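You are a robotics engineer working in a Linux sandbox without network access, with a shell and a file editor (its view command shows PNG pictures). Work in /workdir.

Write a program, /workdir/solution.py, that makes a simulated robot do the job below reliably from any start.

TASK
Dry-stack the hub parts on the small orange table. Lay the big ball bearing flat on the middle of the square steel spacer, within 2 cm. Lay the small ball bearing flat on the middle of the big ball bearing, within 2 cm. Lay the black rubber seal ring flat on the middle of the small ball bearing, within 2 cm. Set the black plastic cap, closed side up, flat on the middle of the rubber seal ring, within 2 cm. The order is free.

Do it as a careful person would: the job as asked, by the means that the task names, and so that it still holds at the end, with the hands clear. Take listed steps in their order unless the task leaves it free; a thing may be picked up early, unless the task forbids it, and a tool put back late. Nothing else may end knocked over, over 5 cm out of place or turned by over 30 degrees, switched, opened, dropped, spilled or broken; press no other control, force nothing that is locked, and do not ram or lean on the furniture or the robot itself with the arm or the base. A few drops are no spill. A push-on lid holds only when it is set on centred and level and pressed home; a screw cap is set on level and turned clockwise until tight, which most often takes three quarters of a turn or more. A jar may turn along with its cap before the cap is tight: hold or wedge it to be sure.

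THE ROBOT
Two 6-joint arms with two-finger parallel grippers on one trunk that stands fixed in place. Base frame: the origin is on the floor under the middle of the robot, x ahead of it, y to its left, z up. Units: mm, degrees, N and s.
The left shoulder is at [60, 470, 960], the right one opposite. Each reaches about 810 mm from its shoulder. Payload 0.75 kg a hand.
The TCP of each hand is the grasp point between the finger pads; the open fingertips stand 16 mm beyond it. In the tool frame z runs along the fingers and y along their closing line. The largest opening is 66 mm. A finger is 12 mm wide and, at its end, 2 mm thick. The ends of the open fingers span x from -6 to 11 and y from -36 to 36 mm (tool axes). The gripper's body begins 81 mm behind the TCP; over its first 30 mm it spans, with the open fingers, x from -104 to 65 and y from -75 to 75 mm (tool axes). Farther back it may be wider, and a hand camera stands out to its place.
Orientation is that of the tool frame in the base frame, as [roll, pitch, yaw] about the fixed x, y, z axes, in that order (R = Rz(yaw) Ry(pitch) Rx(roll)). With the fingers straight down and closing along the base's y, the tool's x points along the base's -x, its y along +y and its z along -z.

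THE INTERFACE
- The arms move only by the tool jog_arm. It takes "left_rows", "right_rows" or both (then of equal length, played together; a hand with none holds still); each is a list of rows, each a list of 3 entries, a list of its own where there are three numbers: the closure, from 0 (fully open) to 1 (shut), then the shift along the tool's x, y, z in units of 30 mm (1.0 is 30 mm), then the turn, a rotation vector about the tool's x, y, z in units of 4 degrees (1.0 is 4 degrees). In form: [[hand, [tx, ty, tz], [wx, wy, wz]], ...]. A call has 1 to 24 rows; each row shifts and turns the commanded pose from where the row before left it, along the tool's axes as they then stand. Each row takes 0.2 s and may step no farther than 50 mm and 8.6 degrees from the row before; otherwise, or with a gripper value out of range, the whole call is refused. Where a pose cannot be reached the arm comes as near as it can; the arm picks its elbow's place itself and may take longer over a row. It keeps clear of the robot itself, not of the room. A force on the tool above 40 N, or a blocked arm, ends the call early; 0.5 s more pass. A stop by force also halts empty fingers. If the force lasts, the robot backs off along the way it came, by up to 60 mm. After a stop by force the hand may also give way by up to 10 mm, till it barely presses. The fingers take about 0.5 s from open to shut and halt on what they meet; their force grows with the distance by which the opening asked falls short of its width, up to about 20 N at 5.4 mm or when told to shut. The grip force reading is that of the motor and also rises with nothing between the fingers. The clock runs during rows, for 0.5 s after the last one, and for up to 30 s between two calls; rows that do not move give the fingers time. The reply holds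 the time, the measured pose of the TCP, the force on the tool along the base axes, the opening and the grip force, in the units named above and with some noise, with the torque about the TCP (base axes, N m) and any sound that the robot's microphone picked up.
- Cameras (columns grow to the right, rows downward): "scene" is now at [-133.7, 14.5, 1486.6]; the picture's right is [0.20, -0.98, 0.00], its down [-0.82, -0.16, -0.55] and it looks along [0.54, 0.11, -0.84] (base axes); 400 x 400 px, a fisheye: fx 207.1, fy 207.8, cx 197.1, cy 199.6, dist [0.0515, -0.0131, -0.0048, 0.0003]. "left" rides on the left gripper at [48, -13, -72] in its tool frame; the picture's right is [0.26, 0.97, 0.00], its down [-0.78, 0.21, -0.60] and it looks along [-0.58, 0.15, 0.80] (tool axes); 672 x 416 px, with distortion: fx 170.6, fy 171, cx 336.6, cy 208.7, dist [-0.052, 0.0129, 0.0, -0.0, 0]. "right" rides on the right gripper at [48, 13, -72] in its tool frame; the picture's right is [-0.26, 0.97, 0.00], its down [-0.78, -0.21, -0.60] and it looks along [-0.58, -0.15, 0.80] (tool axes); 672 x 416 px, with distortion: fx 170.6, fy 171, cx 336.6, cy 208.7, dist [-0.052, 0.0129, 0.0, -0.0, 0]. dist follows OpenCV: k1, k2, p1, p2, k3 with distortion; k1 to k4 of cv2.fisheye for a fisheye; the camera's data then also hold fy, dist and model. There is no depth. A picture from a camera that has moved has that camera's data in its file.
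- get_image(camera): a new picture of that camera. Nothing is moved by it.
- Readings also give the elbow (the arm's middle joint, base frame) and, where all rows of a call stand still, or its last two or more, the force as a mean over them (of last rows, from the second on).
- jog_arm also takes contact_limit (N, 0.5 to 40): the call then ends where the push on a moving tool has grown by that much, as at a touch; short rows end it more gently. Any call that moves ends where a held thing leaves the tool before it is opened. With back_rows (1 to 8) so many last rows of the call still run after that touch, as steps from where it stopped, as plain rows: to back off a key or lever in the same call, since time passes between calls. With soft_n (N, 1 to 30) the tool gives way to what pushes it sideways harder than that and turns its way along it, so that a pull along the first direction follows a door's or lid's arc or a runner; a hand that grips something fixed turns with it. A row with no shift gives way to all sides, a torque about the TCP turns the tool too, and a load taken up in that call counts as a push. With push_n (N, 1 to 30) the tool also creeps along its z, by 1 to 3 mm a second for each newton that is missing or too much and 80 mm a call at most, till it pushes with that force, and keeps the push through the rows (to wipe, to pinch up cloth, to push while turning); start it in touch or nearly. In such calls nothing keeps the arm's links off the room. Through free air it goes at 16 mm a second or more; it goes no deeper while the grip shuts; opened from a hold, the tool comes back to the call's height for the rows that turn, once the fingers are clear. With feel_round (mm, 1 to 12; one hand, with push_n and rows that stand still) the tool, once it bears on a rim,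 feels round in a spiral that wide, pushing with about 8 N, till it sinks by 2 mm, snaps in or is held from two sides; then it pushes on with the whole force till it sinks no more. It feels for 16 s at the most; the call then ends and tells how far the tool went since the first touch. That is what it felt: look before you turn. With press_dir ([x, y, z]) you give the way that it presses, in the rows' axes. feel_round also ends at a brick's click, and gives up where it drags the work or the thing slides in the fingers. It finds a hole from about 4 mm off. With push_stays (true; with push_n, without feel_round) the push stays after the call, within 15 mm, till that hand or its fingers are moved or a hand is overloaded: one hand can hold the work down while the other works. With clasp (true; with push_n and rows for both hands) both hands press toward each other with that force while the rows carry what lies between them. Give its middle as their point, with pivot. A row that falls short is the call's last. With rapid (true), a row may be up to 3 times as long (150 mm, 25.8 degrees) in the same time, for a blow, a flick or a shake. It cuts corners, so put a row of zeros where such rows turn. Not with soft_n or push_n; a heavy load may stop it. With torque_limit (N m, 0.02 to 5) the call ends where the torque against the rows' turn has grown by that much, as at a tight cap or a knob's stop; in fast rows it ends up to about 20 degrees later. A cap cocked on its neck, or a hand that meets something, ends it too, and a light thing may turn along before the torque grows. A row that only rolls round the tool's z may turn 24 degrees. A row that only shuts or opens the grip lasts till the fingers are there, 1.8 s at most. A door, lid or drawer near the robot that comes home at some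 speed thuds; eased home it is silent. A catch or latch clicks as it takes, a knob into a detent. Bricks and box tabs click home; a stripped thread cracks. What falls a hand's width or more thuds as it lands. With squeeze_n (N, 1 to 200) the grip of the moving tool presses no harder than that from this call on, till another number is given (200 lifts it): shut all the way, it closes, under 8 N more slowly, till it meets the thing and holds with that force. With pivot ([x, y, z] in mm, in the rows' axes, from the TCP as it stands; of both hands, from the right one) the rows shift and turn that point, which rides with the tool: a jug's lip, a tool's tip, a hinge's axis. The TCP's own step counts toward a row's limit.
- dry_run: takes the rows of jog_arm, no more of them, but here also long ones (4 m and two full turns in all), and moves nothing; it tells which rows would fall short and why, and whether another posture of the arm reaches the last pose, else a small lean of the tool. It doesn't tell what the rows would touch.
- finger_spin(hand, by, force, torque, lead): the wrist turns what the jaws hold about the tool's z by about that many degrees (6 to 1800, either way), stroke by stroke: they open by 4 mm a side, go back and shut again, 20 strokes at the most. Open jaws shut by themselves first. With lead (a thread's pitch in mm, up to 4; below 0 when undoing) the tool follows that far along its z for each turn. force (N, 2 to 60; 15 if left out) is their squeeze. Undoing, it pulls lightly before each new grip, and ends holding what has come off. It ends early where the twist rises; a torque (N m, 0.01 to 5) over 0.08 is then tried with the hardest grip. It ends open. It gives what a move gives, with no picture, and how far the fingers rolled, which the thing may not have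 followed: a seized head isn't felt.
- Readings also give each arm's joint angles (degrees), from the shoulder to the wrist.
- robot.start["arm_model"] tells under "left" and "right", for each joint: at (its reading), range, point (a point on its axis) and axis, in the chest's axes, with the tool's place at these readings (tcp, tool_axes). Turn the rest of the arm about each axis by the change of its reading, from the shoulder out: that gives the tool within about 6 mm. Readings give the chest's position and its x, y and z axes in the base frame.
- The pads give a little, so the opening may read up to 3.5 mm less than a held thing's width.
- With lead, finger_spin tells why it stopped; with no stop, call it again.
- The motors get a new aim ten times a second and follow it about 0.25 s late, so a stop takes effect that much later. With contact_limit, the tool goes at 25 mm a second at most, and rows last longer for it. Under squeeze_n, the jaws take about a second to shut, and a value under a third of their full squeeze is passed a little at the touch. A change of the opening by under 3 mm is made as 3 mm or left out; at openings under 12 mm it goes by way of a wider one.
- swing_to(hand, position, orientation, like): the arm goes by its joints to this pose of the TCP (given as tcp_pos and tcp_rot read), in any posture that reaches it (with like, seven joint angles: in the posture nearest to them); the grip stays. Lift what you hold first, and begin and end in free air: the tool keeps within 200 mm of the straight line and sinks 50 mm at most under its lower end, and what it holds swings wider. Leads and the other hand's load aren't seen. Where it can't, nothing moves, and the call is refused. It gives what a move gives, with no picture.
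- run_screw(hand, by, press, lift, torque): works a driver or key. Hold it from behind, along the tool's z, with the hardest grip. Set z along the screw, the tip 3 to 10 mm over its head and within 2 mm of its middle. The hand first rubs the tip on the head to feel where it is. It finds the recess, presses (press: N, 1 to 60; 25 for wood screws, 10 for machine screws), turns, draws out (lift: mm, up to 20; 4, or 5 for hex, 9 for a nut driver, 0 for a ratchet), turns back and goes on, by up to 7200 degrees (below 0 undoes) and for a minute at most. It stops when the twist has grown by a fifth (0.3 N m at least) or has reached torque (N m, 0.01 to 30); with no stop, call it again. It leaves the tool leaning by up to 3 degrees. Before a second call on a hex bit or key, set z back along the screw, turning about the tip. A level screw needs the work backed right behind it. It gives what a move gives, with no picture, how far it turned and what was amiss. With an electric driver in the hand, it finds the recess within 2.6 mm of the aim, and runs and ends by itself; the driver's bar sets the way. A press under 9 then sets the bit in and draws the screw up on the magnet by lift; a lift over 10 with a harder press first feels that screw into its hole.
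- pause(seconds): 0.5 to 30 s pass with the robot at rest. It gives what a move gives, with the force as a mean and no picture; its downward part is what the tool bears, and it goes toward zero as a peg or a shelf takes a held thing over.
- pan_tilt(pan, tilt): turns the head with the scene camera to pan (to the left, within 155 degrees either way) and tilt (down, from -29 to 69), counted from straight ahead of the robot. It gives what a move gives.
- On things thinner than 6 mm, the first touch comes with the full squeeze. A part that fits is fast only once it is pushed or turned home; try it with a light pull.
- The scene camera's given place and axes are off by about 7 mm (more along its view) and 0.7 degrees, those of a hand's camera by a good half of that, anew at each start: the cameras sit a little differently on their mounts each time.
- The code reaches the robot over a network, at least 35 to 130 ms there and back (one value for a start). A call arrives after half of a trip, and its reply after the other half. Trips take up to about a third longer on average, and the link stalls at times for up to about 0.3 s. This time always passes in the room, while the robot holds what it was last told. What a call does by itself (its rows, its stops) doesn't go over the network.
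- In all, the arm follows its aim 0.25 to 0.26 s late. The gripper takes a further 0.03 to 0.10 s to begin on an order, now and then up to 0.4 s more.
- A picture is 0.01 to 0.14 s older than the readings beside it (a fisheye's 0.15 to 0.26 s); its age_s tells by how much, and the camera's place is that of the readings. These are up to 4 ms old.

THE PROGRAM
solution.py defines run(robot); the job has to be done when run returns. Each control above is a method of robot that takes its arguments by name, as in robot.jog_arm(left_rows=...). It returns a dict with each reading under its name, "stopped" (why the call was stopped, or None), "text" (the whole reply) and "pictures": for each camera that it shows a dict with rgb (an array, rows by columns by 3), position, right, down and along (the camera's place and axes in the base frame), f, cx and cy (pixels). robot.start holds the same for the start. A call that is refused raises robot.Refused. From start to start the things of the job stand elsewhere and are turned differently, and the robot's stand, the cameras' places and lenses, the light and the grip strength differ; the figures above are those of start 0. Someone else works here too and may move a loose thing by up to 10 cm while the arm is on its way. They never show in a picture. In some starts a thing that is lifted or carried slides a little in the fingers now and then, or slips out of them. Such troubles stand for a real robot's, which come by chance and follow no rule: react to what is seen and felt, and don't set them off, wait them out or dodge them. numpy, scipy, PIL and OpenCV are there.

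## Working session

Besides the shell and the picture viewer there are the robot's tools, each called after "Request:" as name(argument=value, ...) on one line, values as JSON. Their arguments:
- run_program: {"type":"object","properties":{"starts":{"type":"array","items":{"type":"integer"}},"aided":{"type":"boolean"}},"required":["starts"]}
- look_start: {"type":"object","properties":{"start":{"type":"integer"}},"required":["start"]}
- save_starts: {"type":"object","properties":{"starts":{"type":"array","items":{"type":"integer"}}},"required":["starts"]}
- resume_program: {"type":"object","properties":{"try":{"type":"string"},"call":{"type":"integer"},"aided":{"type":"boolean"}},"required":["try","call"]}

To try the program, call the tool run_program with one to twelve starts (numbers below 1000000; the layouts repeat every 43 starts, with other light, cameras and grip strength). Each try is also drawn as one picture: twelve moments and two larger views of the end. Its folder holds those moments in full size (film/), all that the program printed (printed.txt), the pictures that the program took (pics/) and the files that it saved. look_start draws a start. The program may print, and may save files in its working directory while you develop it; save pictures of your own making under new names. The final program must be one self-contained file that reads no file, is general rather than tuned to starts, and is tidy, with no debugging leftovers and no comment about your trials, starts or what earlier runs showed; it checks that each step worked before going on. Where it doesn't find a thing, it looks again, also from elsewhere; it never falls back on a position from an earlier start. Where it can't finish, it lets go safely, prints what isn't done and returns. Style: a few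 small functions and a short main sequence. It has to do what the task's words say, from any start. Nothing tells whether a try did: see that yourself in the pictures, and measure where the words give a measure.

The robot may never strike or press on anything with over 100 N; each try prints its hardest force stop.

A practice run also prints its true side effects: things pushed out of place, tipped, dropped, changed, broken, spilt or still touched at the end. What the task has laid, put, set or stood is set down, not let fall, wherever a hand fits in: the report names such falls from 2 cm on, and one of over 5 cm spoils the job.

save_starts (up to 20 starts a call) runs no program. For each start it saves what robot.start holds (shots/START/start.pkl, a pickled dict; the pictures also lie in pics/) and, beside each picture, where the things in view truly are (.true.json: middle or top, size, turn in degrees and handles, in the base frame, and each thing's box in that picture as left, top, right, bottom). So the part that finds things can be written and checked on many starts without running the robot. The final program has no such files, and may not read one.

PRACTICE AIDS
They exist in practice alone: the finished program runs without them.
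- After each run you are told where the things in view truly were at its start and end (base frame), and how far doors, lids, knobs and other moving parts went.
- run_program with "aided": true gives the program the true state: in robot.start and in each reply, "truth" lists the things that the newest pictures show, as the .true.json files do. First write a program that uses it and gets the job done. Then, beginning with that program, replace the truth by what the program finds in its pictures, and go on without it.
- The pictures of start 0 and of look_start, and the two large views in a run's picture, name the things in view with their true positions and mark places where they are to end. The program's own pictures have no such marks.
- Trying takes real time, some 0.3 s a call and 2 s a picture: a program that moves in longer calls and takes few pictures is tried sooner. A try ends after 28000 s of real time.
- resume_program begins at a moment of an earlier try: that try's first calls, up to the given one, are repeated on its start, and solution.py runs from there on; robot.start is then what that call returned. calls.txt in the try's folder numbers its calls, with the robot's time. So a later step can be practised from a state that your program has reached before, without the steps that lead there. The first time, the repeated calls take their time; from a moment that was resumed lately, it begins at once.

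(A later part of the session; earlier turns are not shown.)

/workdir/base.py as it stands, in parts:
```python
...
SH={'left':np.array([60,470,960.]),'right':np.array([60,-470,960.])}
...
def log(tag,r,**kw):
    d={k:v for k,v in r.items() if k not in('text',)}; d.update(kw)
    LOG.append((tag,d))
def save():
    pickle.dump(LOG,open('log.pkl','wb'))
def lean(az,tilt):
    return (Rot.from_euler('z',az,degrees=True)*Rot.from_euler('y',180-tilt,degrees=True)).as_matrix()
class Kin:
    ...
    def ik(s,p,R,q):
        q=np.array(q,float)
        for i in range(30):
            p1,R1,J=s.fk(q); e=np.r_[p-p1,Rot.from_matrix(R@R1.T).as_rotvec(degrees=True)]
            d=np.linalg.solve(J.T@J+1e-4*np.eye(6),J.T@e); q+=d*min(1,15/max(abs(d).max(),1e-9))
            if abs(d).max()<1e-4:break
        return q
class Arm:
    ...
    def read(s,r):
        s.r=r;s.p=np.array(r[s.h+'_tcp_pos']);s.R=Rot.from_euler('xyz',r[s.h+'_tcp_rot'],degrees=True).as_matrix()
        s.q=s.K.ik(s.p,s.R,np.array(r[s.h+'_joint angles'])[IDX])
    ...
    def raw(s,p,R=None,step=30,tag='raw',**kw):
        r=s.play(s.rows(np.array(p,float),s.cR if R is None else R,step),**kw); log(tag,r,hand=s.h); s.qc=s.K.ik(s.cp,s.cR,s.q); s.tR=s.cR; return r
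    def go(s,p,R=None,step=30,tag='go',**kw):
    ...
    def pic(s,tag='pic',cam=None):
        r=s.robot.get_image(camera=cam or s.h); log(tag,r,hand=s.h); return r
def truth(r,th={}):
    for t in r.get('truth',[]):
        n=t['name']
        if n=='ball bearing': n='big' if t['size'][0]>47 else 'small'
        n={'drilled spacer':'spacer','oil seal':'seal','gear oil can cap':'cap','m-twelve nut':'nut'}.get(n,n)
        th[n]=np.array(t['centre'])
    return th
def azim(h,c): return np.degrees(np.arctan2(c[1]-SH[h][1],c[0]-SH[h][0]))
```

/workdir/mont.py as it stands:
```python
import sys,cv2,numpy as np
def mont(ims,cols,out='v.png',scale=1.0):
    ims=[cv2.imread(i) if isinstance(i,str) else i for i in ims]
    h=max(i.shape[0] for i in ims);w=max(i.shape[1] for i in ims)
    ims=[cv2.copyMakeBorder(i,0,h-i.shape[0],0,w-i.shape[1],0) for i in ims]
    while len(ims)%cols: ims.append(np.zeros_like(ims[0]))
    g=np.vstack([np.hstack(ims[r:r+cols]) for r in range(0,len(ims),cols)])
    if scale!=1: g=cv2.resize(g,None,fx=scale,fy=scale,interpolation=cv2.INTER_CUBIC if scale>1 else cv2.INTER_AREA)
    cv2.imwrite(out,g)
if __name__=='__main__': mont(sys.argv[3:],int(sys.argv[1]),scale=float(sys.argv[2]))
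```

Request:
run_program(starts=[1], aided=true)

```text
start 1: the program ran to its end; ended at 51 s after 45 calls; force stops 0; side effects: none; picture: runs/005_start1/film.png
truly, at the start (base frame, mm): ball bearing middle [335.0, 85.0, 993.0], turned 17.0 degrees; drilled spacer middle [454.0, 48.0, 993.0], turned 85.0 degrees; ball bearing middle [350.0, -112.0, 993.0], turned 105.0 degrees; oil seal middle [417.0, 141.0, 988.0], turned -162.0 degrees; gear oil can cap middle [459.0, -94.0, 993.0], turned 63.0 degrees; gearbox jack lever middle [244.0, 138.0, 855.0], turned to -0.0 degrees (shut 0.0, open 34.0); m-twelve nut middle [563.0, -90.0, 990.0], turned -90.0 degrees; gearbox table middle [500.0, 0.0, 848.0], slid to -0.0 (shut 0.0, open 90.0)
truly, at the end (base frame, mm): ball bearing middle [335.0, 85.0, 993.0], turned 17.0 degrees; drilled spacer middle [501.0, 6.0, 993.0], turned 84.0 degrees; ball bearing middle [350.0, -112.0, 993.0], turned 105.0 degrees; oil seal middle [417.0, 141.0, 989.0], turned -162.0 degrees; gear oil can cap middle [459.0, -94.0, 993.0], turned 63.0 degrees; m-twelve nut middle [563.0, -90.0, 990.0], turned -90.0 degrees; gearbox table middle [500.0, 0.0, 848.0], slid to -0.0 (shut 0.0, open 90.0); gearbox jack lever middle [244.0, 138.0, 855.0], turned to -0.0 degrees (shut 0.0, open 34.0)
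truly, parts that move: gearbox jack lever turns from 0 (shut) to 34 (open) degrees: -0 at the start, -0 to -0 on the way, -0 at the end; gearbox table slides from 0 (shut) to 90 (open) mm: -0 at the start, -0 to -0 on the way, -0 at the end
0.1 -0.2 -0.3] rot [-0.2 -0.2 -0. ] dq [ 0.05  0.19 -0.46 -0.01 -0.12  0.16] d [-0.1  -0.67  0.75  0.16 -0.12 -0.19] 
go left 29.8 [ 454.6   50.6 1070.5] err [-0.7  0.9 -3.7] rot [ 0.5  0.3 -0.1] dq [-0.27 -0.38  2.82  0.16 -2.13 -0.28] d [0.06 1.61 0.   0.02 0.24 0.11] 
go left 31.1 [ 454.5   47.1 1071.5] err [ 0.3  2.3 -1.9] rot [0.1 0.3 0.4] dq [ 0.31  0.48 -1.42 -0.18  0.33  0.46] d [-0.32 -0.75  1.04  0.26 -0.31  0.03] 
go left 32.6 [ 453.3   52.7 1079.1] err [-0.3 -0.8 -2.6] rot [0.2 0.3 0.3] dq [-0.17 -0.86 -0.38  0.19  0.94 -0.62] d [ 0.2   1.82  0.88 -0.19 -0.24  0.66] 
go left 33.9 [ 452.6   51.5 1068.7] err [ 0.4 -0.4 -0.5] rot [ 0.3  0.1 -0.1] dq [ 0.02 -0.29  2.06  0.11 -2.06 -0.34] d [-0.09  2.06 -0.61 -0.11  0.67  0.32] 
go left 35.2 [ 454.8   53.1 1057.7] err [ 0.1  0.1 -1.3] rot [-0.   0.2 -0.1] dq [-0.35 -0.29  2.57  0.27 -2.57 -0.33] d [ 0.02  1.96 -0.34  0.25  0.45  0.02] 
go left 36.9 [ 449.    42.2 1076. ] err [-0.3  0.1  0.5] rot [ 0.1 -0.1 -0.1] dq [ 1.55  1.01 -5.26 -1.32  4.15  2.02] d [-0.17 -0.75  0.87  0.12 -0.19 -0.12] 
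go left 38.4 [ 457.3   52.4 1079.5] err [-0.3  1.   1.7] rot [ 0.2 -0.2 -0.2] dq [-1.67 -0.31 -0.1   1.19  0.4  -1.78] d [ 0.05  1.75  0.83  0.02  0.02 -0.1 ] 
go left 40.0 [ 457.6   47.5 1074.7] err [ 1.6 -2.1 -0.8] rot [-0.3 -0.1 -0.2] dq [ 0.4   0.97 -0.26 -0.14 -0.71  0.67] d [-0.23 -0.34  0.5   0.39  0.12 -0.36] 
go left 41.5 [ 449.4   49.7 1059.4] err [-0.3 -0.4 -2. ] rot [ 0.4  0.5 -0.2] dq [ 0.6  -2.15  5.98 -0.62 -3.52  0.93] d [-0.24  2.19 -0.81  0.5   0.87 -0.53] 
go left 43.0 [ 459.3   48.3 1066. ] err [-2.2 -0.4  1.8] rot [-0.1 -0.1 -0. ] dq [-0.76  1.4  -3.57  0.3   1.57 -0.68] d [ 0.27 -0.8   0.82 -0.07 -0.02  0.19] 
go left 44.4 [ 451.2   51.3 1066.9] err [-1.6  1.3 -0.5] rot [ 0.1 -0.1  0. ] dq [ 0.26 -1.42  2.31 -0.2  -0.79  0.34] d [-0.16  1.62  0.12  0.29  0.34 -0.35] 
go left 46.0 [ 454.8   42.2 1070.8] err [ 1.5  0.9 -1.6] rot [-0.1 -0.1  0.2] dq [ 0.36  2.58 -4.82 -0.15  2.24  0.4 ] d [-0.35 -0.7   1.12  0.33 -0.48 -0.38] 
go left 47.5 [ 455.3   49.4 1078.6] err [2.  0.7 0.8] rot [-0.   0.2  0.1] dq [-0.48 -1.01 -0.28  0.44  1.39 -0.76] d [-0.08  2.04  0.39  0.3   0.09 -0.12] 
go left 49.0 [ 456.2   46.3 1066.5] err [-0.3 -1.5  0.3] rot [-0.3  0.   0.1] dq [ 0.47  0.2   2.2  -0.43 -2.5   0.46] d [-0.18 -0.62 -0.22  0.45  0.26 -0.16] 
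go left 50.5 [ 454.   48. 1103.] err [-0.2  1.5 -3. ] rot [ 0.4 -0.1  0.2] dq [-0.03  0.21 -7.36 -0.15  7.35 -0.16] d [ 0.   -0.94  1.5  -0.05 -0.5   0.17]
```

```bash
cd /workdir; ls runs/005_start1/pics/*.png | tr '\n' ' '; head -12 runs/005_start1/printed.txt; python3 - <<'E'
import pickle,cv2,numpy as np
from mont import mont
L=pickle.load(open('runs/005_start1/log.pkl','rb'))
ims=[list(r['pictures'].values())[0]['rgb'][...,::-1] for t,r in L if t in('side','shut')]
ims=[(255*(i/255.)**.6).astype('uint8')[::-1,::-1] for i in ims]
mont(ims,2,scale=1.4)
E
```

```text
runs/005_start1/pics/000_left.png runs/005_start1/pics/000_right.png runs/005_start1/pics/000_scene.png runs/005_start1/pics/005_scene.png runs/005_start1/pics/009_right.png runs/005_start1/pics/011_right.png runs/005_start1/pics/014_right.png runs/005_start1/pics/015_left.png runs/005_start1/pics/020_left.png runs/005_start1/pics/022_left.png runs/005_start1/pics/024_left.png runs/005_start1/pics/027_left.png runs/005_start1/pics/029_left.png runs/005_start1/pics/031_left.png runs/005_start1/pics/033_left.png runs/005_start1/pics/036_left.png runs/005_start1/pics/038_left.png runs/005_start1/pics/040_left.png runs/005_start1/pics/042_left.png runs/005_start1/pics/045_left.png runs/005_start1/pics/047_left.png runs/005_start1/pics/049_left.png runs/005_start1/pics/051_left.png go left 10.1 [ 330.  100. 1130.] err [-0.7 -2.5  3.3] rot [-0.8 -0.2 -0.1] dq [ 37.65  40.2  -39.76   0.1   -1.3   37.69] d [-0.08 -0.31 -0.32  0.14  0.46  0.02] 
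go right 14.1 [ 330.  -90. 1170.] err [-1.6 -4.7 -5. ] rot [-0.1  0.6  0. ] dq [ 23.54  11.28   9.81  44.58 -54.02 -76.07] d [-0.74 -1.16  1.08  0.5   0.43 -0.61] 
go left 18.0 [ 330.  100. 1130.] err [ 0.6  0.9 -0.6] rot [0.1 0.  0.3] dq [ -0.12  -0.17   0.98  -0.41  -0.04 -90.2 ] d [ 0.05  1.66 -0.24  0.14  0.1   0.37] 
go left 20.9 [ 330.  100. 1130.] err [-0.4  0.5  2. ] rot [-0.3 -0.2 -0.2] dq [  3.9  -25.14  41.56  -9.19 -45.07  54.6 ] d [-0.14  1.42 -0.29  0.23  0.33 -0.2 ] 
go right 25.1 [ 300. -400. 1200.] err [-12.9  -7.2  12. ] rot [ 1.8 -2.5  0.1] dq [-22.18 -11.85 -10.92 -45.66  53.82  77.63] d [-1.6  -1.46  1.1   1.45 -0.28 -1.45] 
go left 27.1 [ 454.   48. 1083.] err [-0.9  1.7 -1.7] rot [ 0.3  0.2 -0.1] dq [-10.69  20.44 -17.21   9.21  -9.32 -18.48] d [ 0.05 -0.55  0.45  0.05  0.49  0.16] 
go left 28.3 [ 454.   48. 1083.] err [ 0.1 -0.2 -0.3] rot [-0.2 -0.2 -0. ] dq [ 0.05  0.19 -0.46 -0.01 -0.12  0.16] d [-0.1  -0.67  0.75  0.16 -0.12 -0.19] 
go left 29.8 [ 454.6   50.6 1070.5] err [-0.7  0.9 -3.7] rot [ 0.5  0.3 -0.1] dq [-0.27 -0.38  2.82  0.16 -2.13 -0.28] d [0.06 1.61 0.   0.02 0.24 0.11] 
go left 31.1 [ 454.5   47.1 1071.5] err [ 0.3  2.3 -1.9] rot [0.1 0.3 0.4] dq [ 0.31  0.48 -1.42 -0.18  0.33  0.46] d [-0.32 -0.75  1.04  0.26 -0.31  0.03] 
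go left 32.6 [ 453.3   52.7 1079.1] err [-0.3 -0.8 -2.6] rot [0.2 0.3 0.3] dq [-0.17 -0.86 -0.38  0.19  0.94 -0.62] d [ 0.2   1.82  0.88 -0.19 -0.24  0.66] 
go left 33.9 [ 452.6   51.5 1068.7] err [ 0.4 -0.4 -0.5] rot [ 0.3  0.1 -0.1] dq [ 0.02 -0.29  2.06  0.11 -2.06 -0.34] d [-0.09  2.06 -0.61 -0.11  0.67  0.32] 
go left 35.2 [ 454.8   53.1 1057.7] err [ 0.1  0.1 -1.3] rot [-0.   0.2 -0.1] dq [-0.35 -0.29  2.57  0.27 -2.57 -0.33] d [ 0.02  1.96 -0.34  0.25  0.45  0.02] 
```

View /workdir/v.png

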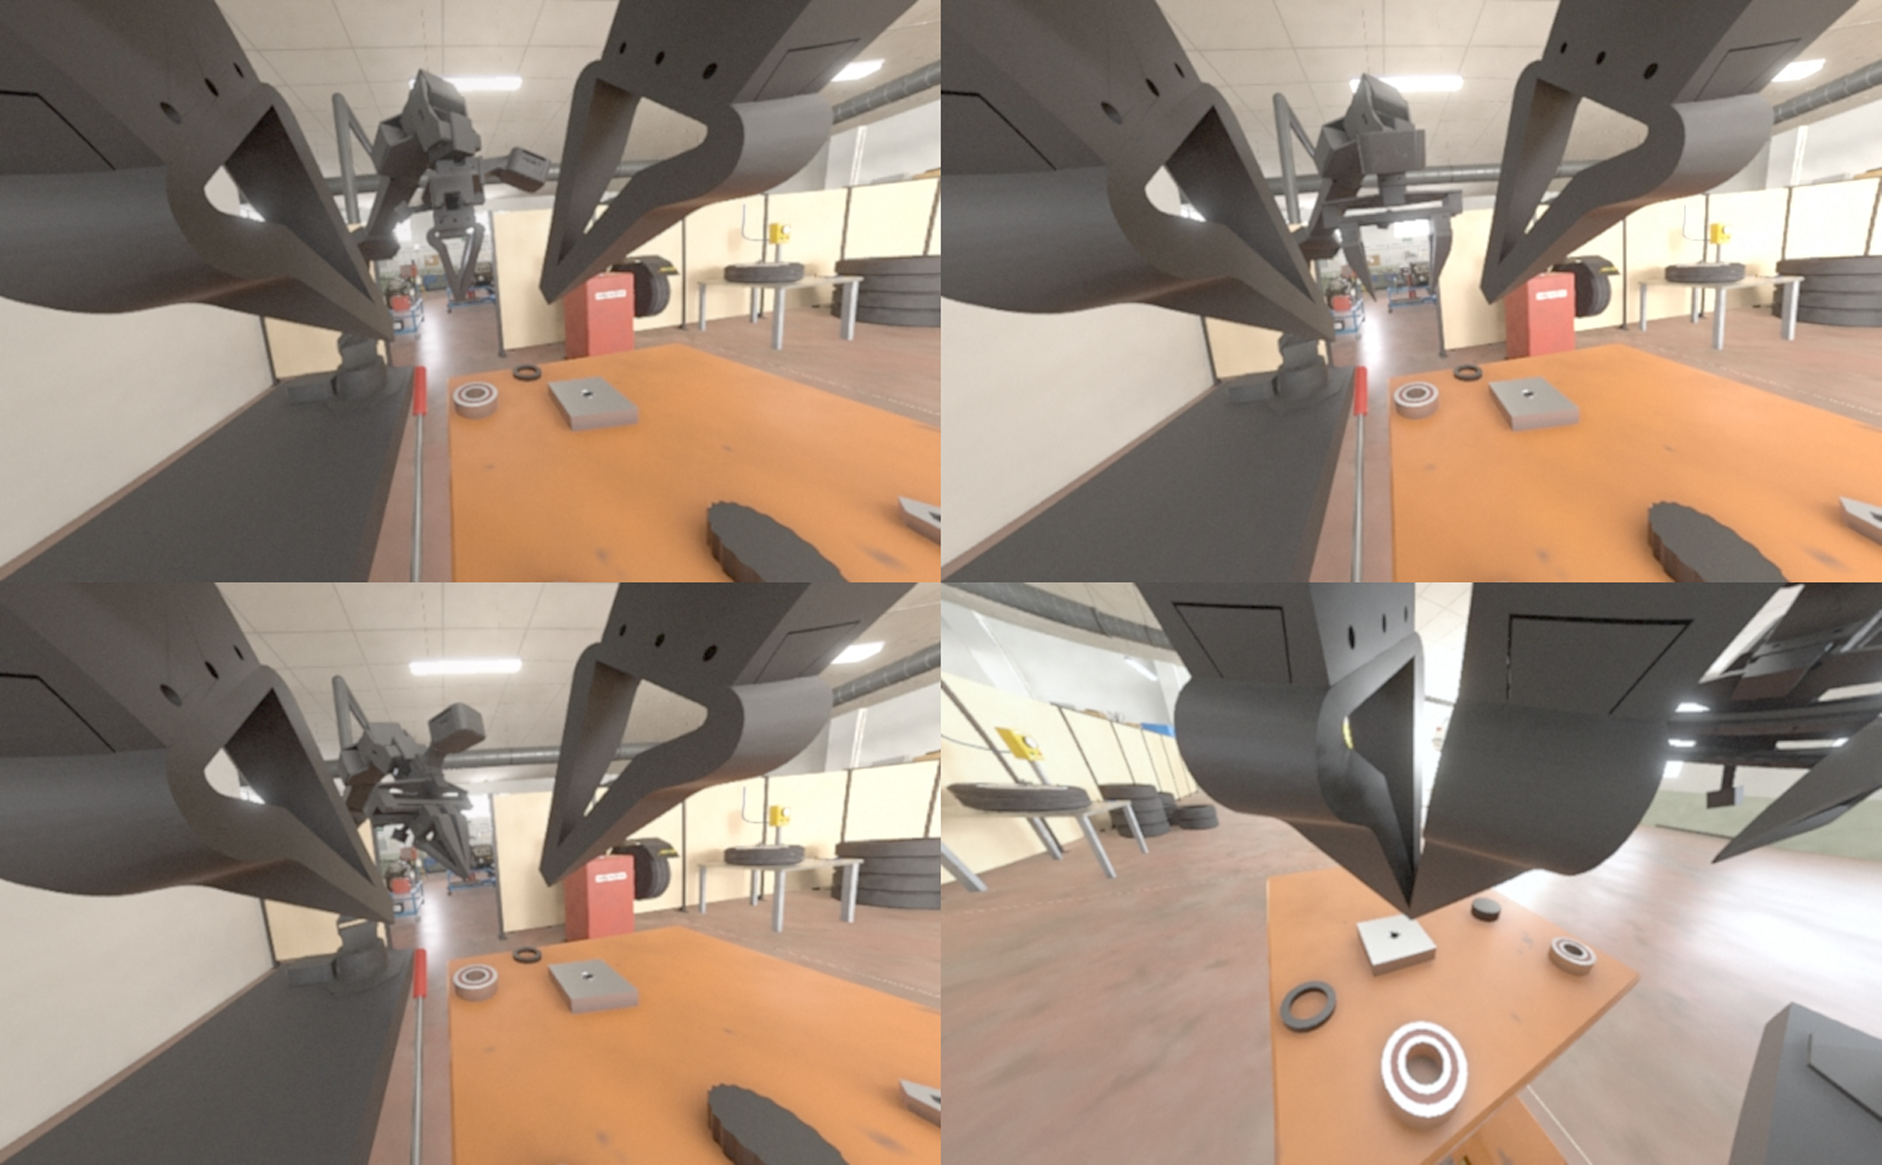

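```bash
cd /workdir; python3 - <<'E'
import pickle,cv2,numpy as np
from mont import mont
L=pickle.load(open('runs/005_start1/log.pkl','rb'))
ims=[list(r['pictures'].values())[0]['rgb'][...,::-1] for t,r in L if t in('side','shut')]
ims=[(255*(i/255.)**.6).astype('uint8')[::-1,::-1] for i in ims]
cr=[ims[0][90:230,250:410],ims[1][90:230,250:410],ims[2][90:230,230:390],ims[3][100:240,512:672]]
mont(cr,2,scale=5.5)
E
```

```text
(no output)
```

View /workdir/v.png

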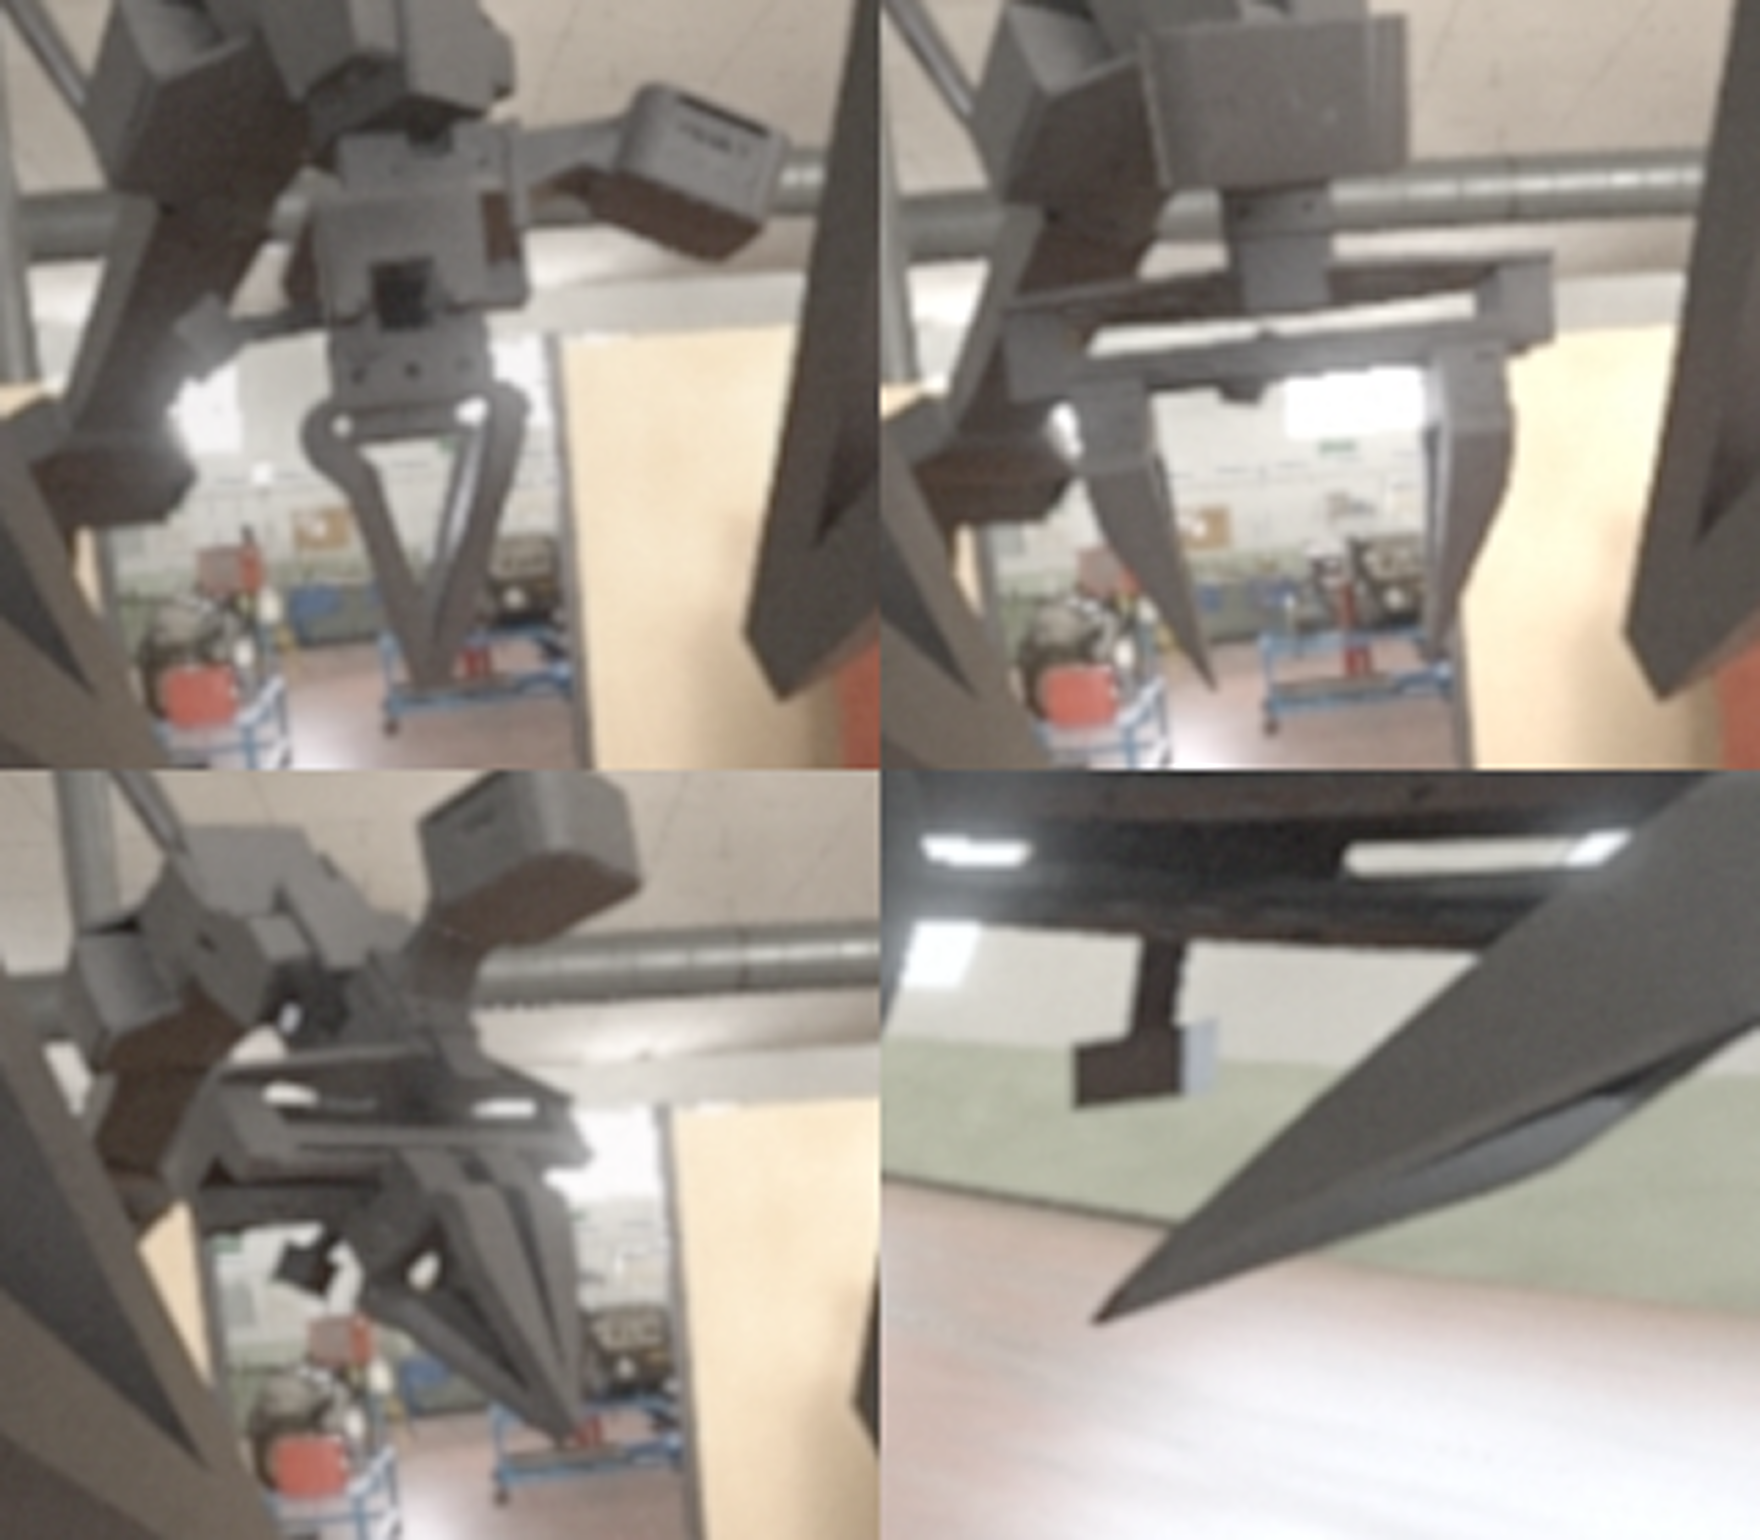

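```bash
cd /workdir; cat >> base.py <<'E'
def swing(a,p,R,tag='swing'):
    p=np.array(p,float); h=a.h
    az=azim(h,p); q=a.K.ik(p,R,[abs(az),20,60,0,70,0])
    t0=a.r['clock']
    r=a.robot.swing_to(hand=h,position=list(p),orientation=list(Rot.from_matrix(R).as_euler('xyz',degrees=True)),like=list(np.insert(q,2,0)))
    q0=a.q; a.read(r); a.cp=p; a.cR=a.tR=R; a.qc=q; log(tag,r,hand=h)
    print(tag,h,r['clock'],p.round(1),'err',(a.p-p).round(1),'dq',q-q0,'d',a.q-q,r['stopped'] or '')
def need(h,c,z):
    d=np.hypot(*(c-SH[h])[:2])
    for t in range(0,70):
        a=np.radians(t)
        if np.hypot(d-200*np.sin(a),200*np.cos(a)+z-960)<598: return t
    return 99
E
cat > e3.py <<'E'
def run(robot):
    A={h:Arm(robot,h) for h in SH}
    park=lambda h: swing(A[h],[300,SH[h][1]*.9,1200],lean(0,0))
    for h in ('right','left'):
        A[h].raw(A[h].p+[0,np.sign(SH[h][1])*60,40]); park(h)
    robot.pan_tilt(pan=0,tilt=40)
    th=truth(A['left'].pic('scene','scene'))
    for h in SH:
        a=A[h]; used=False
        for n in ('spacer','big','small','seal','cap'):
            c=th[n].copy(); c[2]=985
            t=need(h,c,1085)
            if t>52 or (n!='spacer' and np.linalg.norm(c-SH[h])>min(np.linalg.norm(c-s) for s in SH.values())): continue
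            t=max(t,22); az=azim(h,c)
            swing(a,c+[0,0,100],lean(az,t)); a.go(c+[0,0,100]); truth(a.pic('hover '+n))
            a.go(c+[0,0,62],step=15); a.pic('low '+n); a.go(c+[0,0,100])
        park(h)
    save()
E
cat base.py e3.py > solution.py
```

```text
(no output)
```

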